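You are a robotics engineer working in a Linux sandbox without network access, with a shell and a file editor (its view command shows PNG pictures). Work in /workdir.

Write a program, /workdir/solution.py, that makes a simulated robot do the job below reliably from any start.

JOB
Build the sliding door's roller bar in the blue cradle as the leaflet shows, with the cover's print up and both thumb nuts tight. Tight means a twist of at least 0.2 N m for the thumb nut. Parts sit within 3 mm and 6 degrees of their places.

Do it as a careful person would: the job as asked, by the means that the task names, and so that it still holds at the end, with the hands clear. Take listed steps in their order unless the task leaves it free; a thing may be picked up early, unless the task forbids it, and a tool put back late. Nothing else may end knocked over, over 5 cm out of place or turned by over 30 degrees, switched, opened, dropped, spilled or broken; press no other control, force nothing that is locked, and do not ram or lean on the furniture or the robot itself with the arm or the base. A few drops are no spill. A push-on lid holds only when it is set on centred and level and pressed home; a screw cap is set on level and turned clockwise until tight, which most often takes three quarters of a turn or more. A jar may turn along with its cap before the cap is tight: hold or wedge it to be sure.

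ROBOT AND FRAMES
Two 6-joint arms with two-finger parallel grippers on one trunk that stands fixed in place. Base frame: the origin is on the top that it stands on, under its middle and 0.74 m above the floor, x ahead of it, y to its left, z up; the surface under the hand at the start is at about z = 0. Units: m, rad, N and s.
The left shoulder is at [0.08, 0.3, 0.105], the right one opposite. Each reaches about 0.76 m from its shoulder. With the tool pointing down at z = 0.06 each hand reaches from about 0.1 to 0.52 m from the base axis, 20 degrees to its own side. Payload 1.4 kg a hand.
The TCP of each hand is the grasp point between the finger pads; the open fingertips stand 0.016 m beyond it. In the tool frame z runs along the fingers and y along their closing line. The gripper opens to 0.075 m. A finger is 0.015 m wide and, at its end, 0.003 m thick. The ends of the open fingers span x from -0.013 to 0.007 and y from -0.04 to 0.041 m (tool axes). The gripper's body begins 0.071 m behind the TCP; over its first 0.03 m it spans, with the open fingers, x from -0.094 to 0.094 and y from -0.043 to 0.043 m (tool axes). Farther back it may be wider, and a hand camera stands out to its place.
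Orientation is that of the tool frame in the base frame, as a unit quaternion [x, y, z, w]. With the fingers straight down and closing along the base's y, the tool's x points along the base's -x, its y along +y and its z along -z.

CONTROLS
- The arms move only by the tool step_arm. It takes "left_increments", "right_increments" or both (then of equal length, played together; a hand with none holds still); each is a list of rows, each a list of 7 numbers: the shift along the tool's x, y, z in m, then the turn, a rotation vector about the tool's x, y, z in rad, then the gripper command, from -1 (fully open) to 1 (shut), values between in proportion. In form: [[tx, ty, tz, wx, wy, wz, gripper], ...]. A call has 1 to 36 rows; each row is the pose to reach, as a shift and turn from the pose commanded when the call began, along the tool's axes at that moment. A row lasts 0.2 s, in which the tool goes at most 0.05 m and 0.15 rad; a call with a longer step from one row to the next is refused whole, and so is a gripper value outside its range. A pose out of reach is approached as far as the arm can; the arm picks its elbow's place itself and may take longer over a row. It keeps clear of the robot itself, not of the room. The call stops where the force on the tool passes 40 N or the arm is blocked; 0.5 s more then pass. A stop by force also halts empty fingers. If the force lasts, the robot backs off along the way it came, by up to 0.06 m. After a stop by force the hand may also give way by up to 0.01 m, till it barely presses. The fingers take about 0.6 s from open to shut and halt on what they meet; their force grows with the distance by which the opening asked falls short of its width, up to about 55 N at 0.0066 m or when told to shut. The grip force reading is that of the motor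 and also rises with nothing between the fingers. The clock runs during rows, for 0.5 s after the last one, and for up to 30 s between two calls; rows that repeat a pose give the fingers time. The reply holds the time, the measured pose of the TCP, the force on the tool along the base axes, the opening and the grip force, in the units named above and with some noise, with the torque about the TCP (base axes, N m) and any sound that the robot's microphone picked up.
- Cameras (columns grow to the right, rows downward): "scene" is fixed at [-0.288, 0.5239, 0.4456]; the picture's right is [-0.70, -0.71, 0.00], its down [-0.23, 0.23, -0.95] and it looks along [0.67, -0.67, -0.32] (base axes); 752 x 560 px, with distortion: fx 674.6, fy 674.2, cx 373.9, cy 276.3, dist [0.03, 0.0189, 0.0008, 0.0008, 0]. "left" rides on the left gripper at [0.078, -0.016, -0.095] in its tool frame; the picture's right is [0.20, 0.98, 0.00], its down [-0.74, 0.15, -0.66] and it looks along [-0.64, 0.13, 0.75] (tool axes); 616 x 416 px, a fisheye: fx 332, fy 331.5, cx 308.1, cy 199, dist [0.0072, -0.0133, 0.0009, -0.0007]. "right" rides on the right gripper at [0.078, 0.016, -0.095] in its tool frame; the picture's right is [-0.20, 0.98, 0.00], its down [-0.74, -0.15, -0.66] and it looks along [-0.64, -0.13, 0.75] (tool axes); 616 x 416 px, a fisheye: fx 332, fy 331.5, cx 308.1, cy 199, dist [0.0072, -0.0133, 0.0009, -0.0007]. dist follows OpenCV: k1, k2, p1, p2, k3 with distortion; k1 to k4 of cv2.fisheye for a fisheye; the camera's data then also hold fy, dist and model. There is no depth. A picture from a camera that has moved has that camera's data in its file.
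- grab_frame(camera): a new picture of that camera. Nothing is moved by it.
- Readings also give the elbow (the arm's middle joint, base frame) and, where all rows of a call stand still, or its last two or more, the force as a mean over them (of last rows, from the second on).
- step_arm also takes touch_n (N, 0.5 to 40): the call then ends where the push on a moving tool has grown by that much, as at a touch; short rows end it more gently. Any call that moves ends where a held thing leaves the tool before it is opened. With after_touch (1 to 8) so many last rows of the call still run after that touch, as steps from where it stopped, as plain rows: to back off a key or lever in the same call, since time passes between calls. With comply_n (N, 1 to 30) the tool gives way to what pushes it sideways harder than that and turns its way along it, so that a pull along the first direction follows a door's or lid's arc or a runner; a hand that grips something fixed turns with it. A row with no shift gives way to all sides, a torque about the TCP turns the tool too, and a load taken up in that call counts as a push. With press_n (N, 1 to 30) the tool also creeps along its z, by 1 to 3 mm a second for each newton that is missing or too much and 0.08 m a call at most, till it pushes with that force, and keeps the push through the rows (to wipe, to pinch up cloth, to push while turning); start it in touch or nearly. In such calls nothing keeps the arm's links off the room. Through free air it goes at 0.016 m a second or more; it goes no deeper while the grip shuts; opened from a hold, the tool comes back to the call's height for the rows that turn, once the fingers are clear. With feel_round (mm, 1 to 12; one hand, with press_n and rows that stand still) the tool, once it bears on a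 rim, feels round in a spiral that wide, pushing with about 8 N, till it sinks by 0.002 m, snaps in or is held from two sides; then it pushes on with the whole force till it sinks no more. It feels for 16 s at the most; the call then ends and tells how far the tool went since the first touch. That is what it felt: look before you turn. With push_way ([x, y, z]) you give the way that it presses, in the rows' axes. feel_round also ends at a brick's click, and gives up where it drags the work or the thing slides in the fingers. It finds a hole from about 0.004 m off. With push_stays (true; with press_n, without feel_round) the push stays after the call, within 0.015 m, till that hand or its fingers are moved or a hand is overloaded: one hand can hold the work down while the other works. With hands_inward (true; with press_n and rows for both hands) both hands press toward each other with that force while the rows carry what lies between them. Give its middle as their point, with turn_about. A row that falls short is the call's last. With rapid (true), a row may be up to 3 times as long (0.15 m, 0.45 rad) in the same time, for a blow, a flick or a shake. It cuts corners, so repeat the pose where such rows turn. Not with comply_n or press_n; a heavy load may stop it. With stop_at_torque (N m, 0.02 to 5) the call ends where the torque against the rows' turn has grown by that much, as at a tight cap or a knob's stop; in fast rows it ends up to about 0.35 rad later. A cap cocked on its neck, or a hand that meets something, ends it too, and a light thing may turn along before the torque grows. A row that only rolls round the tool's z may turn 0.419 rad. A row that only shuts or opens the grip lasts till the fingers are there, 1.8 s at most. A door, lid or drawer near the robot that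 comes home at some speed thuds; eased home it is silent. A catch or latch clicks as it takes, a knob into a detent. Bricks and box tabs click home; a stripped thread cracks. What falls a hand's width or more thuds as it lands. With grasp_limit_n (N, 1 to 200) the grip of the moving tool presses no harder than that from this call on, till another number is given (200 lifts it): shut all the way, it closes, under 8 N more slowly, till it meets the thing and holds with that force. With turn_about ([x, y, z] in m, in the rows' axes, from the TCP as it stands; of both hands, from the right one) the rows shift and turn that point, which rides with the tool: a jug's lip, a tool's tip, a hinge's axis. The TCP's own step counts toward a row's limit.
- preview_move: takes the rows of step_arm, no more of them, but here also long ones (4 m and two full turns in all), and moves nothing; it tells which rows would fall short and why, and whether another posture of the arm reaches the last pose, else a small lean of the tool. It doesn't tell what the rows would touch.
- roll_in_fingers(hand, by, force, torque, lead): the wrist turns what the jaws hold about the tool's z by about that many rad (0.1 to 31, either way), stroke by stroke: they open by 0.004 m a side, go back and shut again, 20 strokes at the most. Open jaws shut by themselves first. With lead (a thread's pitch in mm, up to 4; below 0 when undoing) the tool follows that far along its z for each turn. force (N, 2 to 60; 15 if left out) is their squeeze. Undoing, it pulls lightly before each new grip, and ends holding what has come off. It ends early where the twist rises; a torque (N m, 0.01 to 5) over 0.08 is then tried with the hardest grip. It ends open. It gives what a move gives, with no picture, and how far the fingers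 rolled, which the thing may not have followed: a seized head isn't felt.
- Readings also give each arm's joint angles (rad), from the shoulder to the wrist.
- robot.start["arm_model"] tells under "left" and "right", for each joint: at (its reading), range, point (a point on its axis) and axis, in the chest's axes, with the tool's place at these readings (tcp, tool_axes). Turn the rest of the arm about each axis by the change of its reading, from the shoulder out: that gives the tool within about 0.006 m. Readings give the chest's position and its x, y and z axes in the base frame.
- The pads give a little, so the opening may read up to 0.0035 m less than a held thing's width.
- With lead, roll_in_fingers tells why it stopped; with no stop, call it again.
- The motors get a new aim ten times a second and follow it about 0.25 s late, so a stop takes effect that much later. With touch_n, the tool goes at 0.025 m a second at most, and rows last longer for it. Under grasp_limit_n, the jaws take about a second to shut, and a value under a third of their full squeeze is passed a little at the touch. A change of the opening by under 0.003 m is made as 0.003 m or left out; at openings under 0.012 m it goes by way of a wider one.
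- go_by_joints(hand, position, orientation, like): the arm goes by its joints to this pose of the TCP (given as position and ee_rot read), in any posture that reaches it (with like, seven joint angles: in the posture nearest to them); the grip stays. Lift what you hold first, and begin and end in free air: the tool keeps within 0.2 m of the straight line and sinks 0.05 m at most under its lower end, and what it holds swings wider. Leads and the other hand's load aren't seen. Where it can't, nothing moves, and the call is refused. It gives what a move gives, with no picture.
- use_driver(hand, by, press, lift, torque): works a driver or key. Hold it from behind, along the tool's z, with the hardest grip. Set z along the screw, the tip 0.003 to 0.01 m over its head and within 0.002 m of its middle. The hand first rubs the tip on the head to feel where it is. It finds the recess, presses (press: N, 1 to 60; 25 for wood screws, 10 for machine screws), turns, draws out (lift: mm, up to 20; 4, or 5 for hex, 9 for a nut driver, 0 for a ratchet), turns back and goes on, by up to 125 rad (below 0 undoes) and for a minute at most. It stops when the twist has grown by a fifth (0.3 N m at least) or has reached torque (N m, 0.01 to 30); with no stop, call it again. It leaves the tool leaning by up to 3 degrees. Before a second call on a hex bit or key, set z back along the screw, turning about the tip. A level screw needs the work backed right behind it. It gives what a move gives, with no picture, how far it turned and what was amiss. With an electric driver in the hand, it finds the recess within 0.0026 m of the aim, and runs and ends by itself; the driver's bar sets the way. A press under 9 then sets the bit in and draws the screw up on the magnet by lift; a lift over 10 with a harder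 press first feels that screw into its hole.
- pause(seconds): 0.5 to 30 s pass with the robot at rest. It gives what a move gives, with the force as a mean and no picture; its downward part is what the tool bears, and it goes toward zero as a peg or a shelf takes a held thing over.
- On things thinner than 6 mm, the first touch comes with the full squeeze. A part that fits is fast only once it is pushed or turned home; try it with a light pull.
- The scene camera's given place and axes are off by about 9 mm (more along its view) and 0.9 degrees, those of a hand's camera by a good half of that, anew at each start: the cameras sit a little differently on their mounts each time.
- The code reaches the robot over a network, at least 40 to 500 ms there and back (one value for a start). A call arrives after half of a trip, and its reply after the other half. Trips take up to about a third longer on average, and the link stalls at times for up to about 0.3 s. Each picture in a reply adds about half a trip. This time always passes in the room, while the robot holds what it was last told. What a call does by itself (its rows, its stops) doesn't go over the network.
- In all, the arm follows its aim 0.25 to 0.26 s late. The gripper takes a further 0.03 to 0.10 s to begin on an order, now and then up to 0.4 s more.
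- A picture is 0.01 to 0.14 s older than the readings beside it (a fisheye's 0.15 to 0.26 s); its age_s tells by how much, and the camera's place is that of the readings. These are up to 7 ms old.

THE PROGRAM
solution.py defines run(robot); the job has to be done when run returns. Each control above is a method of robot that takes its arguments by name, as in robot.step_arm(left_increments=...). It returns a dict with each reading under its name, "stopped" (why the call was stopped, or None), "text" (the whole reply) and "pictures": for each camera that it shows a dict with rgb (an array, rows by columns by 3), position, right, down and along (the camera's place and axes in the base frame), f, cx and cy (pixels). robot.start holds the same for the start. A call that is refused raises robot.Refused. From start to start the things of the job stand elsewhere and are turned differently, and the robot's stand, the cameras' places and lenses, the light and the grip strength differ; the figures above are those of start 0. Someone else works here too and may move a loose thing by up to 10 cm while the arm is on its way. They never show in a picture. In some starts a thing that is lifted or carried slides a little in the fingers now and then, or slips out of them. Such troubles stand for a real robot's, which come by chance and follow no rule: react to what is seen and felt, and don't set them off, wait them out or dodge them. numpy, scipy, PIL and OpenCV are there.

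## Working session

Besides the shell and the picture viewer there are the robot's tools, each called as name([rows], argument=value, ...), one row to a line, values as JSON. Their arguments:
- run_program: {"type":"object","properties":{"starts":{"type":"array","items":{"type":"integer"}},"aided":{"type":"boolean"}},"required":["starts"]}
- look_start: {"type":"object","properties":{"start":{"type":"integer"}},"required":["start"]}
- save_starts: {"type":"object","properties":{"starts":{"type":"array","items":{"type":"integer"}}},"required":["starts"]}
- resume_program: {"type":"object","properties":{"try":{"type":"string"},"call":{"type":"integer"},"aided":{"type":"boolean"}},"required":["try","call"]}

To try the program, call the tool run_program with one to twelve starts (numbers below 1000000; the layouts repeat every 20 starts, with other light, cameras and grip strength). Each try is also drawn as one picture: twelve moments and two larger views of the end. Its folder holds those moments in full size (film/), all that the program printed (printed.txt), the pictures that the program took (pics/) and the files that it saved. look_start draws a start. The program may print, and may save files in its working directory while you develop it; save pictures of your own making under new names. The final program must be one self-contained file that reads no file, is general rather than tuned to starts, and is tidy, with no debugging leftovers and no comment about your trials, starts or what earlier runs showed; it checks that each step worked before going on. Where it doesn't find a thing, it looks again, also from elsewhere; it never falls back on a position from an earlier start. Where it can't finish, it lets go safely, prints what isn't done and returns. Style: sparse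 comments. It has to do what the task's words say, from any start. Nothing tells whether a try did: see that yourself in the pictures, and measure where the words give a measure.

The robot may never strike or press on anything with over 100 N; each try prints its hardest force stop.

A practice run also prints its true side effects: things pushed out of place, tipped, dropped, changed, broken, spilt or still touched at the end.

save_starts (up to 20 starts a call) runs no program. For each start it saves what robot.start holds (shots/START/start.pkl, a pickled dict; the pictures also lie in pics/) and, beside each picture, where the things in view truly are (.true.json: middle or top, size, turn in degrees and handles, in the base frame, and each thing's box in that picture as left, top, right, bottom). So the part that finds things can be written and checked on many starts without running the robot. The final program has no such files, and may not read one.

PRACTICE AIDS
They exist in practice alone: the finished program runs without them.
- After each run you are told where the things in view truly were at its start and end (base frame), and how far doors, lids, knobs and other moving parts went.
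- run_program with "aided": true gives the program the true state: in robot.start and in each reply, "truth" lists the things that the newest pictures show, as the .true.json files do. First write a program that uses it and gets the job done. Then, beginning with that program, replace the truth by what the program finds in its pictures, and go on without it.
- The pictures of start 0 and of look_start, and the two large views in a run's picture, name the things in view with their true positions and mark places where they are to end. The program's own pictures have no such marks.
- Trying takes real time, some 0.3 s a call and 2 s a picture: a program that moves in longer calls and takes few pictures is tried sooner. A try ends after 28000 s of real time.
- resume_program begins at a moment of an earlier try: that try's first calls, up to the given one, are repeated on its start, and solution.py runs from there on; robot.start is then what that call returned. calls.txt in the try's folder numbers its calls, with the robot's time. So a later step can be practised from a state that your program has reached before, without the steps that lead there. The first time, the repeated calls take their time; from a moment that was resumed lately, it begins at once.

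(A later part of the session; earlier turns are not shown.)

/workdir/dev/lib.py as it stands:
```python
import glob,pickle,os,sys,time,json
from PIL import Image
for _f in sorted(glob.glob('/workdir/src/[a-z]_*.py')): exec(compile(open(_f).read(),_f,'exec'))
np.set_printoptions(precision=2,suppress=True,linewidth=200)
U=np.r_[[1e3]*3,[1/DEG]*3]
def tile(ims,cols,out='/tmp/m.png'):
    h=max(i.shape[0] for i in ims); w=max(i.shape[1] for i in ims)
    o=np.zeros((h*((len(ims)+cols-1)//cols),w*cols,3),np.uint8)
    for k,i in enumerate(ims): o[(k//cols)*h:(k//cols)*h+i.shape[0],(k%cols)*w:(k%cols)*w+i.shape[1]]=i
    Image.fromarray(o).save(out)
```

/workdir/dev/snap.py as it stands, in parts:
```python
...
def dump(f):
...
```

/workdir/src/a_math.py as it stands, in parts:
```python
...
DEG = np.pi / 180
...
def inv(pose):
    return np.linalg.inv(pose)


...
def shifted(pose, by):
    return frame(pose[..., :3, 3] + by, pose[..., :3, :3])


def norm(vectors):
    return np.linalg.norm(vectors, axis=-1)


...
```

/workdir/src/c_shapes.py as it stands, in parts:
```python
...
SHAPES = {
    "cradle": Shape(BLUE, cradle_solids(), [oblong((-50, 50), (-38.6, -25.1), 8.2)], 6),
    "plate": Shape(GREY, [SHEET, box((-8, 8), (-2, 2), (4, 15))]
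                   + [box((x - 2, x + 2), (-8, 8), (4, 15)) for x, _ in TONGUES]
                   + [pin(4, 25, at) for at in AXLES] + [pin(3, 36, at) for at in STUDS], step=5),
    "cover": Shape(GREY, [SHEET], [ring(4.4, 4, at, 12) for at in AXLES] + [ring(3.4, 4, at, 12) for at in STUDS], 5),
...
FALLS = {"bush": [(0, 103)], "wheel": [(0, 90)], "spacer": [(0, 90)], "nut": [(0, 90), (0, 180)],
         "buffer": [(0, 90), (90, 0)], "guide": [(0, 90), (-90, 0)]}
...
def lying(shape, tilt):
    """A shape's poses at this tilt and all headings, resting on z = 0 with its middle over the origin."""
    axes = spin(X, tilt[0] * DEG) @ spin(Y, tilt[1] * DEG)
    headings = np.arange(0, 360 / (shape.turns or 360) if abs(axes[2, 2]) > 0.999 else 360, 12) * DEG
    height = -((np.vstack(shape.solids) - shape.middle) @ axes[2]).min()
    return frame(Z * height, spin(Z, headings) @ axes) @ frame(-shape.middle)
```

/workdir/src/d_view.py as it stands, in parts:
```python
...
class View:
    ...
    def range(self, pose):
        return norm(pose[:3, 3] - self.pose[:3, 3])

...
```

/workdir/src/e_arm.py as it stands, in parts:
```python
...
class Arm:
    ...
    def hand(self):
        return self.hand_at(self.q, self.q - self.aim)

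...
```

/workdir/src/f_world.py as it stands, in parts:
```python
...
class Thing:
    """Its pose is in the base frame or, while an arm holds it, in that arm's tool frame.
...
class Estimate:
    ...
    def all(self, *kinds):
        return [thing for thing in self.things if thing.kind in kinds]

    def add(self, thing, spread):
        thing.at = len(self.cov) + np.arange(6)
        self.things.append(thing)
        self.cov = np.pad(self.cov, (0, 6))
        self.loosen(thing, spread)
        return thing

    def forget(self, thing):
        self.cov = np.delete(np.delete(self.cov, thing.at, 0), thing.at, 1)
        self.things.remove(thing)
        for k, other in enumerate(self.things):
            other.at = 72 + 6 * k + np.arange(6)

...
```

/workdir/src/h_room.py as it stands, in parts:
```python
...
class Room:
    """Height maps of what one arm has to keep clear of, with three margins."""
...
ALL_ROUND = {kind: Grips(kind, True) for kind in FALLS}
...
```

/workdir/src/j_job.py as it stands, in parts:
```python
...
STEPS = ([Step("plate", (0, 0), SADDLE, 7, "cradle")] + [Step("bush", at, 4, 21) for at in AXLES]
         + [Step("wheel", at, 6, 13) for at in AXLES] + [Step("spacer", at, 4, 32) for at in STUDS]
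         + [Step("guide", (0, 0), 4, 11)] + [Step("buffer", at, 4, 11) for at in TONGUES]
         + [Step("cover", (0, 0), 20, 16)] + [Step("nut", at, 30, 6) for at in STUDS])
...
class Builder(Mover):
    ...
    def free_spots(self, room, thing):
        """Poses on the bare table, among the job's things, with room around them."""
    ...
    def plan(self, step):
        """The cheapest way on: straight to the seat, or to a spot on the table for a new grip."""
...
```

```bash
cd /workdir && for f in dev/snap.py dev/rep.py dev/x_fault.py dev/x_debug.py dev/mk.sh dev/mkf.sh dev/t59.py dev/sk.sh dev/cl.py; do echo "#### $f"; cat $f; done; ls runs | tail -40; ls runs/040_start214 | head -80
```

```text
#### dev/snap.py
"""snap helpers: state(run,call) -> (scene, view) as before that picture was absorbed"""
import sys; sys.path.insert(0,'/workdir/dev')
from lib import *
_C={}; RES=1
def snaps(run):
    if run not in _C:
        f=open(run+'/snaps.pkl','rb'); S=[]
        while True:
            try: S.append(pickle.load(f))
            except Exception: break
        _C[run]=S,pickle.load(open(run+'/log.pkl','rb'))
    return _C[run]
def pic(run,k,side):
    return np.array(Image.open(sorted(glob.glob('%s/pics/*_%s.png'%(run,side)),key=lambda f:int(f.split('/')[-1].split('_')[0]))[k-os.path.exists(run+'/dump_0_fit.pkl')*RES]).convert('RGB'))
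def state(run,call):
    S,L=snaps(run); c,side,k,b=[s for s in S if s[0]==call][-1]; d=pickle.loads(b)
    arms=[Arm(L[0][2],s) for s in('left','right')] if 'arm_model' in L[0][2] and len(L[0][2]['pictures'])>1 else dump(glob.glob(run+'/dump_0_fit.pkl')[0])[0].arms; W=Scene(arms); A={a.side:a for a in arms}
    for a,x in zip(arms,d['arms']): vars(a).update(x)
    W.cov=d['cov'].astype(float)
    for x in d['things']:
        t=Thing(x['kind'],x['pose']); vars(t).update(x); t.setbacks=collections.Counter(); t.holder=A.get(x['holder']); W.things.append(t)
        if t.holder: t.holder.held=t
    v=View.__new__(View); vars(v).update(d['view']); v.arm=A[side]; v.rgb=pic(run,k,side); v.classify(); return W,v
def dump(f):
    class P(pickle.Unpickler):
        def persistent_load(s,k): return globals()[k[6:]] if k.startswith('class ') else SHAPES.get(k)
        def find_class(s,m,n): return globals()[n] if n in('Builder','Arm','Chain','Scene','Thing','View','Blob','Step','Plan') else super().find_class(m,n)
    r=P(open(f,'rb')).load()
    for t in r[0].scene.things: vars(t).setdefault('given_up',False)
    vars(r[0].scene).setdefault('lost',{}); vars(r[0].scene).setdefault('fallen',set()); [vars(t).setdefault('floor',None) for t in r[0].scene.things]
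    for a in r[0].arms: vars(a).setdefault('headings',[-50,-30,-15,0,12])
    return r
def overlay(W,v,scale=3,at=None,half=(100,70),dots=True):
    im=cv2.resize(np.ascontiguousarray(v.rgb),None,fx=scale,fy=scale,interpolation=cv2.INTER_CUBIC); B=W.blockers(v)
    for sh,T in B if dots else []:
        i,o=W.visible_edges(v,sh,T,B)
        for (u,w),oo in zip(v.project(apply(T,sh.points[i])),o):
            if oo or sh not in(PALM,*FINGERS.values()): cv2.circle(im,(int(((u+.5)*scale-.5)*16),int(((w+.5)*scale-.5)*16)),max(12,5*scale),(0,255,0) if oo else (255,0,255),-1,cv2.LINE_AA,4)
    if at is not None:
        u,w=np.clip(v.project(apply(inv(v.pose),at)),half,v.corner-half).astype(int); im=im[(w-half[1])*scale:(w+half[1])*scale,(u-half[0])*scale:(u+half[0])*scale]
    return np.ascontiguousarray(im[::-1,::-1])
def tcp(v): return apply(v.arm.hand_at(v.q,v.slack),PAD)
if __name__=='__main__':
    a=sys.argv; run=a[1]; scale=int(a[2]); ims=[]; raw='raw' in a
    for c in [x for x in a[3:] if x.isdigit()]:
        W,v=state(run,int(c)); f=W.absorb(v); print(c,' '.join('%s:%.2f'%(t.kind,x) for t,x in f.items()))
        ims.append(overlay(W,v,scale,tcp(v) if scale>1 else None,(320//scale,220//scale),not raw))
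    tile(ims,2)
#### dev/rep.py
"""rep(run, start, upto): resume from dump_start_fit.pkl and replay the record to call upto"""
from replay import *
def rep(run,start,upto):
    b,(k,)=dump('%s/dump_%d_fit.pkl'%(run,start)); R=Replay(run,upto); R.k=start
    for n,a,d in R.L[1:start+1]:
        for c in d['pictures']: R.n[c]+=1
    b.robot=R; b.scene.views=[]; b.steps=STEPS[k:]
    for key,v in vars(Scene(b.arms)).items(): vars(b.scene).setdefault(key,v)
    try: b.carry_out(STEPS[k])
    except End: pass
    return b
#### dev/x_fault.py


# test harness only: lets carried things fall at a random moment
_FR=np.random.default_rng(int(''.join(c for c in os.getcwd()[-12:] if c.isdigit()) or 0))
_fsend=Mover.send; _fbring=Builder.bring; _ffit=Builder.fit
def _send2(s,arm,aims,**o):
    if _S.get('drop') and arm.held and len(aims)>8:
        _S['drop']=False; k=int(_FR.integers(2,min(19,len(aims)-4))); w=arm.holding[1]; call=s.call
        def c(name,**kw):
            rows=kw[arm.side+'_increments']; rows[k+5:]=[]
            for r in rows[k:k+4]: r[6]=float(1-2*(w+0.006)/OPEN)
            d=dict(call(name,**kw)); d['stopped']='the held thing left the tool'; _log('FAULT',arm.held.kind,'row',k,'#%d'%_S['calls'],_fmt(arm.held.placed())); return d
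        s.call=c
        try: r=_fsend(s,arm,aims,**o)
        finally: del s.call
        s.sync(arm); _fsend(s,arm,[arm.aim]*2); return r
    return _fsend(s,arm,aims,**o)
def _bring2(s,arm,*a):
    _S['drop']=_S.get('armed',0)>0; _S['armed']=_S.get('armed',0)-1
    try: return _fbring(s,arm,*a)
    finally: _S['drop']=False
def _fit3(s,step):
    if step not in _S.setdefault('had',[]): _S['had'].append(step); _S['armed']=int(_FR.random()+_FP.get(step.kind,_FP['*']))
    return _ffit(s,step)
Mover.send=_send2; Builder.bring=_bring2; Builder.fit=_fit3
if _FP.get('skip'):
    PATIENCE=_FP['skip']
    def _as(s):
        while s.steps:
            st=s.steps[0]
            if st.kind=='plate':
                if not s.persist(s.carry_out,st): return
            else:
                try: ok=s.fit(st)
                except Exception: _log(traceback.format_exc()); ok=False; s.stand_back()
                if not ok: print('failed',_fmt(st))
            s.steps.pop(0)
    Builder.assemble=_as
    Mover.search.__defaults__=(8,)
if _FP.get('stop'): STEPS=STEPS[:_FP['stop']]
#### dev/x_debug.py


import pickle, os, time, traceback, functools
np.set_printoptions(precision=1,suppress=True,linewidth=220)
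_U=np.r_[[1e3]*3,[1/DEG]*3]; _F=None; _S=dict(depth=0,pic=dict(left=0,right=0),calls=0,t=0,truth={},snaps=[])
def _log(*a):
    global _F
    _F=_F or open('log.txt','w',buffering=1); print('  '*_S['depth']+' '.join(str(x) for x in a),file=_F)
def _fmt(x):
    if isinstance(x,Arm): return x.side[0].upper()
    if isinstance(x,Thing): return '%s%s'%(x.kind,'(held)' if x.holder else (x.pose[:3,3]*1e3).round().astype(int))+('' if x.floor is None else 't%.0f'%(np.arccos(x.pose[2,2]*.999999)/DEG))
    if isinstance(x,Step): return '%s@%s'%(x.kind,(x.seat[:2,3]*1e3).round().astype(int))
    if isinstance(x,np.ndarray) and x.shape==(4,4): return 'T%s'%(x[:3,3]*1e3).round().astype(int)
    if isinstance(x,np.ndarray): return str(x.round(2).tolist()) if x.size<=6 else 'arr'
    if isinstance(x,(float,np.floating)): return '%.3g'%x
    if isinstance(x,list) and len(x)>5: return ''
    if isinstance(x,(tuple,list)): return '('+' '.join(_fmt(y) for y in x[:8])+')'
    if isinstance(x,dict):
        a=_S['arm']; near=sorted(x,key=lambda t:norm((t.pose if t.holder else inv(a.hand())@t.pose)[:3,3])-t.shape.radius/2-(t.holder is not None))[:3]
        return '{'+' '.join('%s:%.2f'%(k.kind,x[k]) for k in near)+'}'
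    return 'fn' if callable(x) else '' if isinstance(x,View) else str(x)
class _Rec:
    def __init__(s,robot): s.r=robot; s.start=robot.start; s.Refused=robot.Refused; s.log=[('start',{},s.slim(robot.start))]
    def slim(s,d):
        d=dict(d); d['pictures']={k:{a:b for a,b in p.items() if a!='rgb'} for k,p in (d.get('pictures') or {}).items()}; return d
    def __getattr__(s,name):
        def f(**kw):
            try: d=getattr(s.r,name)(**kw)
            except s.Refused as e: _log('REFUSED',name,e); raise
            s.log.append((name,kw,s.slim(d))); _S['calls']+=1; _S['t']=d.get('time',_S['t'])
            if name=='grab_frame': _S['pic'][kw['camera']]+=1; _S['truth']=d.get('truth') or []
            opts={k:v for k,v in kw.items() if 'increments' not in k and k!='push_way'}
            if name not in('grab_frame','go_by_joints') and (d['stopped'] or set(opts)-{'touch_n','grasp_limit_n','stop_at_torque'} or 'reach' in d['text'] or 'heard' in d['text']):
                side='left' if 'left_increments' in kw or kw.get('hand')=='left' else 'right'
                _log('#%d'%_S['calls'],name,opts,'F',d[side+'_wrist_force'],'T',d[side+'_ft_torque'][2],'w',d[side+'_grip_width'],'|',' / '.join(l for l in d['text'].split('\n') if not l.startswith(('left_','right_','chest','time','left joints','right joints')))[:400])
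            return d
        return f
def _wrap(cls,name,nest=True,after=None):
    f=getattr(cls,name)
    def g(self,*a,**kw):
        head='%s %s'%(name,' '.join([_fmt(x) for x in a]+['%s=%s'%(k,_fmt(v)) for k,v in kw.items()]))
        if nest: _log('[%d #%d] %s'%(_S['t'],_S['calls'],head)); _S['depth']+=1
        try: r=f(self,*a,**kw)
        finally: _S['depth']-=nest
        extra=after(self,r,*a) if after else ''
        _log(*(['  ->',_fmt(r),extra] if nest else [head,'->',_fmt(r),extra])); return r
    setattr(cls,name,g)
_absorb=Scene.absorb
def _snap(self,view):
    v=copy.copy(view); v.rgb=v.colours=None; v.blobs=[]; st=(v,self.arms,self.things,self.cov.astype(np.float32))
    pickle.dump((_S['calls'],view.arm.side,_S['pic'][view.arm.side],pickle.dumps(_plain(st))),_S.setdefault('sf',None) or _S.__setitem__('sf',open('snaps.pkl','wb')) or _S['sf']); _S['sf'].flush()
    _S['arm']=view.arm; before=view.arm.hand_at(view.q,view.slack); T={t:t.pose.copy() for t in self.things}; r=_absorb(self,view)
    _S['jump']=offset(inv(before)@view.arm.hand_at(view.q,view.slack))*_U; _S['new']=[_fmt(t) for t in self.things if t not in T]; _S['gone']=[_fmt(t) for t in T if t not in self.things]
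    h=view.arm.held; _S['slid']=(np.kron(np.eye(2),h.pose[:3,:3])@offset(inv(T[h])@h.pose))*_U if h in T else ''
    return r
def _plain(st):
    v,arms,things,cov=st
    return dict(view={k:x for k,x in vars(v).items() if k!='arm'},arms=[{k:x for k,x in vars(a).items() if k not in('held','chain')} for a in arms],cov=cov,
                things=[dict({k:x for k,x in vars(t).items() if k not in('shape','holder','step','setbacks')},holder=t.holder and t.holder.side) for t in things])
Scene.absorb=_snap
_wrap(Mover,'look',False,lambda s,r,a:'#%d jump %s'%(_S['calls'],_S['jump'])+''.join(' %s %s'%(k,_S[k]) for k in('slid','new','gone') if len(_S[k])))
_wrap(Mover,'arrive',False,lambda s,r,a,h,*_:'miss %s'%(np.r_[a.hand()[:3,3]-h[:3,3],offset(inv(h)@a.hand())[3:]]*_U))
_wrap(Mover,'travel',False); _wrap(Scene,'refind',False)
_wrap(Builder,'plan',False,lambda s,r,st:'' if r.hand is None else 'pitch %d lean %d width %d'%(round(-np.arcsin(r.hand[2,0])/DEG),round(np.arcsin(r.hand[2,1])/DEG),r.width*1e3)+(' to tilt %d'%(np.arccos(r.spot[2,2]*.999999)/DEG) if r.thing.toppled() else ''))
for _n in _NESTED if '_NESTED' in dir() else ('survey','fit','grasp','insert','set_down','put_aside','tighten','rake','inspect'): _wrap(Builder,_n,True,(lambda s,r,p:'width %.1f'%(p.arm.width*1e3)) if _n=='grasp' else None)
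def _after(name,f):
    g=getattr(Builder,name)
    def h(s,*a,**k):
        held=[(x.held,x.held.pose) for x in s.arms if x.held]; r=g(s,*a,**k); f(s,r,held,*a); return r
    setattr(Builder,name,h)
_after('line_up',lambda s,r,h,arm,step:r and _log('hover',arm.held.miss(s.goal(step))*_U))
_after('lower',lambda s,r,h,arm,goal,force=12:_log('down' if force<20 else 'pressed',arm.held.miss(goal)*_U))
_after('watch',lambda s,r,h,arm:_log('dropped') if not r else (abs(offset(h[0][0].pose@inv(h[0][1]))*_U)>[2,2,2,5,5,5]).any() and _log('slipped',offset(h[0][0].pose@inv(h[0][1]))*_U))
_after('check',lambda s,r,h,arm,t,step:_log('released',t.miss(s.goal(step))*_U,r))
_after('follow_nut',lambda s,r,h,arm,t,g:_log('nut',t.miss(s.goal(s.steps[0]))[:3]*1e3,len(r)))
_co=Builder.carry_out
def _co2(s,step):
    try: return _co(s,step)
    except Exception: _log(traceback.format_exc()); raise
Builder.carry_out=_co2
class _P(pickle.Pickler):
    def persistent_id(s,o):
        if isinstance(o,type) and globals().get(o.__name__) is o: return 'class '+o.__name__
        if isinstance(o,Shape): return [k for k,v in SHAPES.items() if v is o][0]
        if isinstance(o,_Rec): return 'robot'
        if isinstance(o,np.ndarray) and o.ndim==3 and o.dtype==np.uint8: return 'rgb'
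def _dump(b,tag,*a):
    _S['dumps']=_S.get('dumps',0)+(tag!='fit')
    if _S['dumps']<8 or tag=='fit':
        with open('dump_%d_%s.pkl'%(_S['calls'],tag),'wb') as f: _P(f).dump((b,a))
def _on(cls,name,bad):
    f=getattr(cls,name)
    def g(self,*a,**kw):
        r=f(self,*a,**kw)
        if bad(r): _dump(self,name,*a)
        return r
    setattr(cls,name,g)
_on(Mover,'arrive',lambda r:not r); _on(Builder,'plan',lambda r:r.cost>12)
_fit=Builder.fit
def _fit2(self,step):
    _dump(self,'fit',STEPS.index(step)); return _fit(self,step)
Builder.fit=_fit2
class _L(pickle.Unpickler):
    def persistent_load(s,k): return globals()[k[6:]] if k.startswith('class ') else SHAPES.get(k)
_run=run
if '_RESUME' in dir():
    def _run(R):
        f,=[f for f in _RESUME if np.allclose(_L(open(f,'rb')).load()[0].arms[1].q,np.array(R.start['right_joint angles'])[ACTIVE],atol=0.004)
            and np.allclose(_L(open(f,'rb')).load()[0].arms[0].q,np.array(R.start['left_joint angles'])[ACTIVE],atol=0.004)]
        b,(k,)=_L(open(f,'rb')).load(); b.robot=R; b.scene.views=[]; vars(b.scene).setdefault('lost',{}); vars(b.scene).setdefault('fallen',set()); [vars(t).setdefault('floor',None) for t in b.scene.things]; [vars(t).setdefault('given_up',False) for t in b.scene.things]; [vars(a).setdefault('headings',[-50,-30,-15,0,12]) for a in b.arms]; _log('resumed',f); b.steps=STEPS[k:k+_STEPS]; b.time=R.start['time']; b.assemble(); print(len(b.steps),'left')
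def run(robot):
    R=_Rec(robot); t=time.process_time()
    try: _run(R)
    except Exception: _log(traceback.format_exc()); print(traceback.format_exc()[-600:])
    print('calls',_S['calls'],'pics',sum(_S['pic'].values()),'sim',round(_S['t']),'cpu',round(time.process_time()-t)); pickle.dump(R.log,open('log.pkl','wb'))
#### dev/mk.sh
#!/bin/bash
# mk.sh [dump files to resume from] : build solution.py with the debug harness
cd /workdir
if [ $# -gt 0 ]; then python3 -c "
import sys,os; print('\n_STEPS=%s;_RESUME=%r'%(os.environ.get('N',99),[os.path.abspath(f) for f in sys.argv[1:]]))" "$@" > /tmp/resume.py; python3 dev/build.py /tmp/resume.py dev/x_debug.py; else python3 dev/build.py dev/x_debug.py; fi
python3 -m py_compile solution.py
#### dev/mkf.sh
#!/bin/bash
# mkf.sh "{'*':1,'skip':150}" [dumps]: debug build with injected drops
cd /workdir; P=$1; shift; dev/mk.sh "$@"; echo "_FP=$P" >> solution.py; cat dev/x_fault.py >> solution.py; python3 -m py_compile solution.py
#### dev/t59.py
"""find_tilt on all ordinary close looks: any false topples?"""
from snap import *
import re
os.chdir('/workdir'); out=collections.defaultdict(list)
for run in sys.argv[1:]:
    for m in re.finditer(r'#(\d+)\] grasp \(\S+ (\w+)\[([^\]]*)\]',open(run+'/log.txt').read()):
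        p=np.array(m[3].split(),float)*MM; c=int(m[1])
        if m[2] in LONG or p[2]>.002: continue
        W,v=state(run,c); W.absorb(v); t=min(W.all(m[2]),key=lambda t:norm(t.pose[:3,3]-p)); t.floor=0.; p=t.pose.copy()
        S={}; f=W.fits
        def g(*a):
            r=f(*a)
            for s,P in r: k=round(P[2,2]); S[k]=max(S.get(k,0),s+2*W.detail(t.shape,P,[v]))
            return r
        W.fits=g; s=W.find_tilt(v,t); out[t.kind].append(S[1]-max(x for k,x in S.items() if k<1))
        if t.toppled() or norm((t.pose-p)[:3,3])>MM: print(run[5:],c,t.kind,t.pose[2,2].round(2),round(s,2),round(out[t.kind][-1],2))
for k in out: print(k,len(out[k]),np.percentile(out[k],[0,5,25,50]))
#### dev/sk.sh
#!/bin/bash
# sk.sh run from to : skeleton of the log between calls
awk -v a=$2 -v b=$3 '{if(match($0,/#[0-9]+/)) c=substr($0,RSTART+1,RLENGTH-1)+0; if(c>=a&&c<=b) print}' runs/$1/log.txt | grep -v "travel.*True\|arrive.*True\|-> True\|-> None $\|hover\|touch_n" | grep -v "look .*#[0-9]* jump \[[^]]*\]\( slid [^]]*\]\)\?$" | sed 's/jump \[[^]]*\]//; s/slid \[[^]]*\]//; s/  */ /g; s/ -> {[^}]*}//' | cut -c1-${W:-120} | uniq | head -${N:-40}
#### dev/cl.py
"""cl.py run kind calls... : raw close-ups (top) and overlays (bottom) of the nearest thing of that kind"""
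from snap import *
os.chdir('/workdir'); run,kind=sys.argv[1:3]; A=[];B=[]
for c in sys.argv[3:]:
    W,v=state(run,int(c)); f=W.absorb(v); t=min(W.all(kind),key=lambda t:norm(t.placed()[:3,3]-tcp(v))); at=apply(t.placed(),t.shape.middle)
    A.append(overlay(W,v,2,at,(50,45),False)); B.append(overlay(W,v,2,at,(50,45))); cv2.putText(A[-1],'%s %.2f'%(c,f.get(t,-1)),(3,16),0,.55,(255,255,0),2)
tile(A+B,len(A))
033_start143
033_start145
033_start148
033_start150
033_start157
033_start159
034_start160
034_start161
034_start163
034_start164
034_start166
034_start167
034_start169
034_start175
034_start177
034_start178
035_start167
036_start163
037_start180
037_start181
037_start182
037_start184
037_start185
037_start187
037_start188
037_start191
037_start192
037_start199
038_start188
039_start188
040_start203
040_start206
040_start208
040_start209
040_start210
040_start213
040_start214
040_start215
040_start216
040_start217
calls.txt
dump_117_fit.pkl
dump_143_fit.pkl
dump_161_fit.pkl
dump_182_fit.pkl
dump_203_fit.pkl
dump_222_fit.pkl
dump_239_fit.pkl
dump_256_fit.pkl
dump_274_fit.pkl
dump_309_fit.pkl
dump_329_fit.pkl
dump_347_fit.pkl
dump_384_fit.pkl
dump_403_fit.pkl
dump_413_arrive.pkl
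dump_49_fit.pkl
dump_49_plan.pkl
dump_54_plan.pkl
dump_648_fit.pkl
dump_910_fit.pkl
dump_98_fit.pkl
film
film.png
log.pkl
log.txt
pics
printed.txt
snaps.pkl
solution.py
```

```bash
cd /workdir && cat src/i_move.py && sed -n 1,135p src/f_world.py
```

```text
# ---------------------------------------------------------------- moving and looking

BACK_OFF = np.array([0.010, 0.018, 0.018, 0.018, 0.012, 0.012])
# Where the hand stands to look about: distance from the arm's foot, height, outward lean and roll in degrees.
OUTLOOKS = [(0.16, 0.14, -3), (0.23, 0.19, 15), (0.24, 0.25, 35), (0.36, 0.21, 22), (0.45, 0.17, 28),
            (0.18, 0.13, -5, 100), (0.18, 0.13, -5, -100)]
FIRST_LOOKS = [(12, 0), (12, 1), (12, 2), (55, 2), (55, 1), (55, 0), (30, 1), (5, 0)]


class Mover:
    """Moves the arms by way of their joint angles, making up for friction, and takes pictures."""

    def __init__(self, robot):
        self.robot = robot
        self.arms = [Arm(robot.start, side) for side in ("left", "right")]
        self.scene = Scene(self.arms)
        self.unsure, self.view, self.time = set(self.arms), None, robot.start["time"]

    def call(self, name, **arguments):
        reply = getattr(self.robot, name)(**arguments)
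        self.time = reply["time"]
        for arm in self.arms:
            arm.read(reply)
        return reply

    def sync(self, arm):
        """Makes the commanded pose a known one again."""
        if arm in self.unsure:
            tool = arm.chain.tool(arm.q)
            arm.aim = arm.q
            with contextlib.suppress(self.robot.Refused):
                self.call("go_by_joints", hand=arm.side, position=tool[:3, 3].tolist(),
                          orientation=Rotation.from_matrix(tool[:3, :3]).as_quat().tolist(),
                          like=np.insert(arm.q, 2, 0).tolist())
                self.unsure.discard(arm)

    def send(self, arm, aims, **options):
        """Plays the commanded postures; gives the reason if it was stopped."""
        steps = [arm.aim]
        for aim in aims:
            move = offset(inv(arm.chain.tool(steps[-1])) @ arm.chain.tool(aim))
            steps += list(np.linspace(steps[-1], aim, 2 + int(max(norm(move[:3]) / 0.046, norm(move[3:]) / 0.138)))[1:])
        for first in range(0, len(steps) - 1, 36):
            part = np.array(steps[first:first + 37])
            tools = arm.chain.tool(part)
            rows = [[*offset(pose).tolist(), arm.grip] for pose in inv(tools[0]) @ tools[1:]]
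            reply = self.call("step_arm", **{arm.side + "_increments": rows}, **options)
            arm.aim = part[-1]
            if reply["stopped"] or "reach" in reply["text"]:
                self.unsure = set(self.arms)
                dense = along(arm.chain, part, MM)
                nearest = dense[norm(arm.chain.tool(dense)[:, :3, 3] - arm.chain.tool(arm.q)[:3, 3]).argmin()]
                arm.aim = nearest if "row's line" in reply["text"] else arm.q
                return reply["stopped"] or "out of reach"

    def follow(self, arm, postures, **options):
        """Leads each joint by what it lags, so that the readings pass through the postures."""
        aims = []
        for last, q in zip([arm.q, *postures], postures):
            arm.ways = np.where(abs(q - last) > 1e-4, q > last, arm.ways)
            aims.append(q + arm.lags[arm.ways, range(6)])
        return self.send(arm, aims + [aims[-1]] * 2, **options)

    def set_fingers(self, arm, opening, squeeze=200):
        arm.grip = float(np.clip(1 - 2 * opening / OPEN, -1, 1))
        self.send(arm, [arm.aim] * 2, grasp_limit_n=squeeze)

    def preset(self, arm, opening):
        """Narrows the fingers at once, or has them widen during the next move."""
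        if opening < arm.width - 3 * MM:
            self.sync(arm)
            self.set_fingers(arm, opening)
        arm.grip = float(max(1 - 2 * opening / OPEN, -1))

    def trace(self, arm, hands, **options):
        """Takes the tool through these poses; gives the reason if it was stopped."""
        self.sync(arm)
        ways = (np.gradient(arm.posture(hands), axis=0) > 0).astype(int)
        return self.follow(arm, arm.posture(hands, -arm.lags[ways, range(6)])[1:], **options)

    def relax(self, arm):
        """Takes the push off what the hand bears on."""
        self.sync(arm)
        self.send(arm, [arm.q + arm.lags.mean(0)] * 2)

    def way_to(self, arm, goal):
        self.sync(arm)
        corners = Room(self.scene, arm).route(goal, max(arm.width, OPEN * (1 - arm.grip) / 2))
        return None if corners is None else along(arm.chain, corners, 0.025 if arm.held else 0.032, 0.7)[1:]

    def travel(self, arm, goal):
        way = self.way_to(arm, goal)
        return way is not None and not self.follow(arm, way)

    @staticmethod
    def descent(arm, hand, rise):
        """Postures of a last stretch from above, in which every joint keeps to one way."""
        back = arm.posture(shifted(hand, Z * rise)) - arm.posture(hand)
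        ways = (back < 0.003).astype(int)
        ways[1:4] = back[1:4] < 0
        goal = arm.posture(hand, -arm.lags[ways, range(6)])
        extra = np.where(ways, -1, 1) * np.maximum(abs(back), BACK_OFF) - back
        share = np.array([1, 1, 0.85, 0.65, 0.47, 0.32, 0.2, 0.11, 0.04, 0])[:, None]
        return goal + share * back + share ** 2 * extra

    def arrive(self, arm, hand, rise=0.012, afar=False):
        """Comes down on a pose to within a millimetre or so, and learns the joints' lag."""
        self.sync(arm)
        last = self.descent(arm, hand, rise)
        if arm.chain.margin(last).min() < 0:
            return False
        way = self.way_to(arm, last[0]) if afar else along(arm.chain, np.array([arm.q, last[0]]), 0.012)[1:]
        if way is None or self.follow(arm, [*way, *last[1:]]):
            return False
        arm.lags[arm.ways, range(6)] += 0.8 * np.clip(last[-1] - arm.q, -0.01, 0.01)
        arm.lags = np.clip(arm.lags, LAGS - 0.018, LAGS + 0.018)
        if abs(last[-1] - arm.q).max() > 0.02:
            self.unsure.add(arm)
        return True

    def rise(self, arm, by):
        """Straight up, out of a grip or a seat."""
        hands = shifted(arm.hand(), Z * np.linspace(0, by, 3 + int(by / 0.006))[:, None] ** 1.3 / by ** 0.3)
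        postures = arm.posture(hands)
        postures += arm.q - postures[0]
        postures = postures[arm.chain.margin(postures) > 0]
        return len(postures) > 1 and not self.follow(arm, postures[1:])

    def glide(self, arm, hand):
        """A short, straight and slow way to a pose."""
        way = offset(inv(arm.hand()) @ hand)
        hands = np.array([arm.hand() @ nudge(way * share) for share in np.linspace(0, 1, 12)])
        return arm.chain.margin(arm.posture(hands)).min() > 0 and not self.trace(arm, hands)

    def picture(self, arm):
        return View(self.robot.grab_frame(camera=arm.side)["pictures"][arm.side], arm)

    def look(self, arm):
        self.view = self.picture(arm)
        self.view.classify()
        return self.scene.absorb(self.view)

    @staticmethod
    def outlook(arm, heading, reach, height, lean, roll=0):
        turned = frame(arm.chain.foot, spin(Z, heading * DEG * arm.inward))
        return arm.chain.solve(turned @ frame((reach, 0, height), spin(Y, -lean * DEG) @ DOWN @ spin(Z, roll * DEG)))

    def first_look(self):
        """Each arm draws in and looks over the middle of the table, which also shows up its errors."""
        views = []
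        for arm in self.arms:
            self.sync(arm)
            drawn_in = np.r_[arm.q[0], self.outlook(arm, 0, 0.2, 0.15, 5)[1:]]
            self.follow(arm, along(arm.chain, np.array([arm.q, drawn_in]), 0.03, 0.7)[1:])
        for arm in self.arms:
            for k, (heading, level) in enumerate(FIRST_LOOKS):
                goal = self.outlook(arm, heading, *OUTLOOKS[level])
                goal[4:] += np.array([0.1 * (level == 1), 0.5]) * (-1) ** k
                self.follow(arm, along(arm.chain, np.array([arm.q, goal]), 0.03, 0.7)[1:])
                views.append(self.picture(arm))
        self.scene.settle_in(views)
        self.scene.find_long()
        self.choose_parks()

    def make_way(self, arm):
        """Parks the other arm."""
        other, = set(self.arms) - {arm}
        if norm(other.park - other.q) > 0.1 and not self.travel(other, other.park) and other in self.unsure:
            other.headings = other.headings[1:] or other.headings
            self.choose_parks()

    def choose_parks(self):
        """Each arm parks drawn in, turned as far outward as there is room for."""
        for arm in self.arms:
            options = np.array([self.outlook(arm, heading, 0.16, 0.14, 0) for heading in arm.headings])
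            free = np.r_[Room(self.scene, arm).airy(options)[:-1], True].argmax()
            arm.park, arm.headings = options[free], arm.headings[free:]

    def search(self, done, wanted, most=30):
        """Looks about, where most of the wanted ground shows, until done() holds."""
        if done():
            return True
        wanted, options = wanted[::4, ::4].copy(), []
        for arm, heading, level in itertools.product(self.arms, range(-110, 111, 20), OUTLOOKS):
            q = self.outlook(arm, heading, *level)
            seen = apply(inv(arm.hand_at(q) @ arm.mount()), CELLS[::4, ::4])
            clear = cv2.erode(np.uint8(self.scene.lens[arm].colour_at(seen) != HIDDEN), np.ones((3, 3)))
            options.append((arm, q, clear * np.clip((0.65 - norm(seen)) / 0.3, 0, 1)))
        while not done() and most:
            rooms = {arm: Room(self.scene, arm, parked=True) for arm in self.arms}
            free = [(arm, q, clear) for arm, q, clear in options if rooms[arm].airy(q[None])[0]]
            best = max(free, key=lambda o: (o[2] * wanted).sum() / (3 + norm(o[1] - o[0].q)), default=None)
            if best is None or (best[2] * wanted).sum() < 0.5:
                break
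            arm, q, clear = best
            options = [option for option in options if option[1] is not q]
            arm.grip = arm.grip if arm.held else -1.0
            if not Room(self.scene, arm).airy(q[None])[0] or abs(arm.hand_at(q)[1, 3]) < 0.15:
                self.make_way(arm)
            if self.travel(arm, q):
                self.look(arm)
                self.scene.find_long()
                wanted *= 1 - 0.8 * clear
                most -= 1
        return done()


# ---------------------------------------------------------------- what is known

# Shares of a thing's outline that have to show. A strip's long edges fit even where it lies off lengthwise.
SEEN = 0.57
WELL_SEEN = {kind: 0.88 if kind in LONG else 0.7 for kind in SHAPES}
KINDS_OF = {colour: [kind for kind in SMALL if SHAPES[kind].colour == colour]
            for colour in (BRASS, ORANGE, RED, BLACK, GREY)}


class Thing:
    """Its pose is in the base frame or, while an arm holds it, in that arm's tool frame.

    A part that may have fallen has a floor: the height of what it lies on.
    """

    def __init__(self, kind, pose, shape=None, holder=None):
        self.kind, self.pose, self.shape, self.holder = kind, pose, shape or SHAPES[kind], holder
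        self.at, self.fitted, self.sightings, self.nearest = None, False, 0, np.inf
        self.setbacks, self.given_up, self.floor = collections.Counter(), False, None

    def toppled(self):
        return self.floor is not None and self.pose[2, 2] < 0.9

    def level(self, shift, turn):
        """A spread for a thing that stays on its level ground."""
        return np.array([shift, shift, 0.1 * MM, 0.002, 0.002, turn * (self.shape.sided or self.toppled())])

    def placed(self):
        return self.holder.hand() @ self.pose if self.holder else self.pose

    def turn_at(self, goal):
        """The turn, of those that leave its shape the same, that takes the goal nearest to its pose."""
        yaw, step = yaw_of(inv(goal) @ self.placed()), 2 * np.pi / (self.shape.turns or 1e6)
        return flat(0, 0, 0, step * round(yaw / step))

    def miss(self, goal):
        return offset(inv(goal @ self.turn_at(goal)) @ self.placed())


class Estimate:
    """One Kalman filter over both arms' errors and the poses of all things."""

    def __init__(self, arms):
        self.arms, self.things = arms, []
        self.cov = np.diag(np.tile(ERROR_SPREAD, 2) ** 2)
        for k, arm in enumerate(arms):
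            arm.at = np.arange(36) + 36 * k

    def all(self, *kinds):
        return [thing for thing in self.things if thing.kind in kinds]

    def add(self, thing, spread):
        thing.at = len(self.cov) + np.arange(6)
        self.things.append(thing)
        self.cov = np.pad(self.cov, (0, 6))
        self.loosen(thing, spread)
        return thing

    def forget(self, thing):
        self.cov = np.delete(np.delete(self.cov, thing.at, 0), thing.at, 1)
        self.things.remove(thing)
        for k, other in enumerate(self.things):
            other.at = 72 + 6 * k + np.arange(6)

    def reset(self, thing, pose, spread):
        thing.pose, self.cov[thing.at], self.cov[:, thing.at] = pose, 0, 0
        self.loosen(thing, spread)

    def loosen(self, thing, spread):
        """The spread is along and about the thing's axes; the tool's if it is held, the base's if it has toppled."""
        axes = np.kron(np.eye(2), thing.pose[:3, :3].T if thing.holder or thing.toppled() else np.eye(3)) * spread
        self.cov[np.ix_(thing.at, thing.at)] += axes @ axes.T

    def shift(self, change):
        for arm in self.arms:
            arm.errors = arm.errors + change[arm.at]
        for thing in self.things:
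            thing.pose = thing.pose @ nudge(change[thing.at])

    def update(self, measure, rounds):
        """Iterated update; measure(round) yields (slope, information, gradient) for each piece of evidence."""
        total = np.zeros(len(self.cov))
        for setting in rounds:
            information, gradient = np.zeros_like(self.cov), np.zeros_like(total)
            for slope, weight, pull in measure(setting):
                used = np.nonzero(slope.any(0))[0]
                information[np.ix_(used, used)] += slope[:, used].T @ weight @ slope[:, used]
                gradient += slope.T @ pull
            system = np.eye(len(total)) + self.cov @ information
            step = -np.linalg.solve(system, self.cov @ gradient + total)
            self.shift(step)
            total += step
        self.cov = np.linalg.solve(system, self.cov)
        self.cov = (self.cov + self.cov.T) / 2

    def travelled(self, arm, q):
        """The joints' play is less and less the same as the arm moves on."""
        keep, at = 0.98 * np.exp(-norm(q - arm.noted) / 0.5), arm.at[PLAY]
        arm.errors[PLAY] *= keep
        arm.noted = q
        self.cov[at] *= keep
        self.cov[:, at] *= keep
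        self.cov[at, at] += (1 - keep ** 2) * ERROR_SPREAD[PLAY] ** 2

    def hand_over(self, thing, arm, taken):
        """Moves a thing's pose from the base frame into the tool frame, or back."""
        self.travelled(arm, arm.q)
        within = inv(arm.hand()) @ thing.pose if taken else thing.pose
        link = np.eye(len(self.cov))
        link[np.ix_(thing.at, arm.at)] = adjoint(inv(within)) @ arm.slope(arm.q, arm.q - arm.aim) * (-1 if taken else 1)
        self.cov = link @ self.cov @ link.T
        thing.pose, thing.holder, arm.held = (within, arm, thing) if taken else (arm.hand() @ within, None, None)
        thing.floor = None

    def squeeze(self, thing, grip):
        """The fingers centre what they hold and square it to themselves."""
        centre, across = apply(grip, PAD), grip[:3, 1]
        if not thing.shape.turns:
            across = unit(thing.pose[1, :3] * [1, 1, 0])
        self.loosen(thing, [0.3 * MM, 5 * MM, 0.2 * MM, 0.05, 0.01, 0.1])

        def measure(_):
            axes, slope = thing.pose[:3, :3], np.zeros((3, len(self.cov)))
            slope[0, thing.at] = np.r_[axes[1], -axes[1] @ skew(centre)]
            slope[1:, thing.at[3:]] = -axes[::2] @ skew(across)
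            weight = np.diag(np.array([0.15 * MM, 0.01, 0.01]) ** -2)
            yield slope, weight, weight @ np.r_[apply(thing.pose, centre)[1], axes[::2] @ across]

        self.update(measure, range(2))

    def tie(self, thing, base, seat, spread):
        """Takes in that a thing sits at this place on its base."""
        slope = np.zeros((6, len(self.cov)))
```

```bash
cd /workdir && cat > dev/t60.py <<'EOF'
"""rightings on synthetic toppled parts"""
from snap import *
import time
os.chdir('/workdir'); rng=np.random.default_rng(int(sys.argv[2]))
b,(k,)=dump(sys.argv[1]); W=b.scene
for a in b.arms: a.q=a.park.copy(); a.aim=a.q
spots=b.free_spots(Room(W,b.arms[0],parked=True),Thing('wheel',np.eye(4)))[:,:3,3]
c=W.all('cradle')[0].pose[:3,3]; spots=spots[norm(spots-c)<0.3]
for kind in FALLS:
    for t in W.all(kind): t.fitted=True
    for tilt in FALLS[kind]:
        for rep in range(int(sys.argv[3])):
            P=lying(SHAPES[kind],tilt); t=Thing(kind,shifted(P[rng.integers(len(P))],spots[rng.integers(len(spots))])); t.floor=0.; W.add(t,np.zeros(6))
            st=[s for s in STEPS if s.kind==kind][0]; out=[]; t0=time.process_time(); p0=t.pose[:2,3].copy()
            for n in range(5):
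                p=b.plan(st)
                if np.isinf(p.cost): out.append('INF'); break
                h2=p.spot@inv(t.pose)@p.hand if t.shape.turns else p.spot@ALL_ROUND[kind].poses[p.grip]
                out.append('%s c%.0f w%.0f p%.0f>%.0f tilt%.0f'%(p.arm.side[0],p.cost,p.width*1e3,-np.arcsin(p.hand[2,0])/DEG,-np.arcsin(h2[2,0])/DEG,np.arccos(p.spot[2,2]*.99999)/DEG))
                if p.spot[2,2]>.8: break
                t.pose=p.spot
            print(kind,tilt,(p0*1e3).round(),'d%.2f'%min(norm(p0-a.chain.foot[:2]) for a in b.arms),' | '.join(out),'%.1fs'%(time.process_time()-t0)); W.forget(t)
EOF
cd dev && OMP_NUM_THREADS=1 timeout 550 python3 t60.py runs/040_start214/dump_203_fit.pkl 0 3
```

```text
bush (0, 103) [221. -69.] d0.28 l c21 w14 p12>12 tilt103 | l c5 w14 p-33>49 tilt21 0.9s
bush (0, 103) [157. 100.] d0.22 l c22 w14 p-13>-13 tilt103 | l c21 w14 p-8>-8 tilt103 | l c21 w14 p-8>-8 tilt103 | l c21 w14 p-8>-8 tilt103 | l c21 w14 p-8>-8 tilt103 1.9s
bush (0, 103) [ 77. -82.] d0.22 INF 0.1s
wheel (0, 90) [  70. -127.] d0.17 r c3 w36 p-35>37 tilt18 0.9s
wheel (0, 90) [ 247. -180.] d0.22 r c3 w36 p35>-37 tilt162 | l c1 w36 p12>13 tilt162 | l c1 w36 p13>13 tilt162 | l c1 w36 p13>13 tilt162 | l c1 w36 p13>13 tilt162 4.5s
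wheel (0, 90) [254. 179.] d0.23 l c3 w36 p-35>37 tilt18 0.8s
spacer (0, 90) [ 233. -150.] d0.23 l c22 w14 p-15>-15 tilt90 | l c3 w14 p-35>37 tilt18 1.2s
spacer (0, 90) [217. 152.] d0.22 l c4 w14 p-25>47 tilt18 0.5s
spacer (0, 90) [ 231. -295.] d0.17 INF 0.2s
nut (0, 90) [257. 226.] d0.21 l c8 w26 p-25>47 tilt18 0.2s
nut (0, 90) [ 251. -157.] d0.24 r c3 w26 p-30>42 tilt18 0.6s
nut (0, 90) [  79. -144.] d0.16 l c22 w26 p30>30 tilt90 | l c21 w26 p5>5 tilt90 | l c21 w26 p5>5 tilt90 | l c21 w26 p5>5 tilt90 | l c21 w26 p5>5 tilt90 1.6s
nut (0, 180) [ 200. -275.] d0.14 r c26 w26 p-40>50 tilt90 | l c21 w26 p10>10 tilt90 | l c21 w26 p5>5 tilt90 | l c21 w26 p5>5 tilt90 | l c21 w26 p5>5 tilt90 2.1s
nut (0, 180) [250. -50.] d0.31 l c26 w26 p-40>50 tilt90 | l c3 w26 p-35>37 tilt18 1.0s
nut (0, 180) [ 225. -275.] d0.17 r c26 w26 p-40>50 tilt90 | l c21 w26 p10>10 tilt90 | l c21 w26 p5>5 tilt90 | l c21 w26 p5>5 tilt90 | l c21 w26 p5>5 tilt90 2.1s
buffer (0, 90) [ 243. -277.] d0.18 r c4 w38 p-25>47 tilt18 0.5s
buffer (0, 90) [252. -68.] d0.30 l c3 w38 p30>-42 tilt162 | r c1 w38 p3>3 tilt162 | r c1 w38 p13>13 tilt162 | r c1 w38 p13>13 tilt162 | r c1 w38 p13>13 tilt162 6.5s
buffer (0, 90) [ 96. -31.] d0.27 r c21 w38 p5>5 tilt90 | l c4 w38 p-25>47 tilt18 1.5s
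buffer (90, 0) [ 81. -96.] d0.20 r c3 w22 p35>-37 tilt18 1.7s
buffer (90, 0) [ 102. -132.] d0.17 INF 0.2s
buffer (90, 0) [193.  99.] d0.24 r c3 w22 p-30>42 tilt162 | r c1 w22 p12>12 tilt162 | r c1 w22 p12>12 tilt162 | r c1 w22 p12>12 tilt162 | r c1 w22 p12>12 tilt162 7.2s
guide (0, 90) [ 201. -262.] d0.15 r c5 w44 p-35>37 tilt162 | r c3 w44 p12>12 tilt162 | r c3 w44 p12>12 tilt162 | r c3 w44 p12>12 tilt162 | r c3 w44 p12>12 tilt162 7.1s
guide (0, 90) [  68. -141.] d0.16 r c8 w44 p-35>37 tilt18 0.5s
guide (0, 90) [  64. -147.] d0.15 l c5 w44 p40>-32 tilt18 0.8s
guide (-90, 0) [194. 204.] d0.16 l c3 w32 p-30>42 tilt18 0.7s
guide (-90, 0) [144.  55.] d0.26 l c3 w32 p35>-37 tilt162 | r c1 w32 p3>3 tilt162 | r c1 w32 p13>13 tilt162 | r c1 w32 p13>13 tilt162 | r c1 w32 p13>13 tilt162 8.1s
guide (-90, 0) [ 246. -269.] d0.19 r c3 w32 p-35>37 tilt162 | r c1 w32 p12>12 tilt162 | r c1 w32 p12>12 tilt162 | r c1 w32 p12>12 tilt162 | r c1 w32 p12>12 tilt162 8.0s
```

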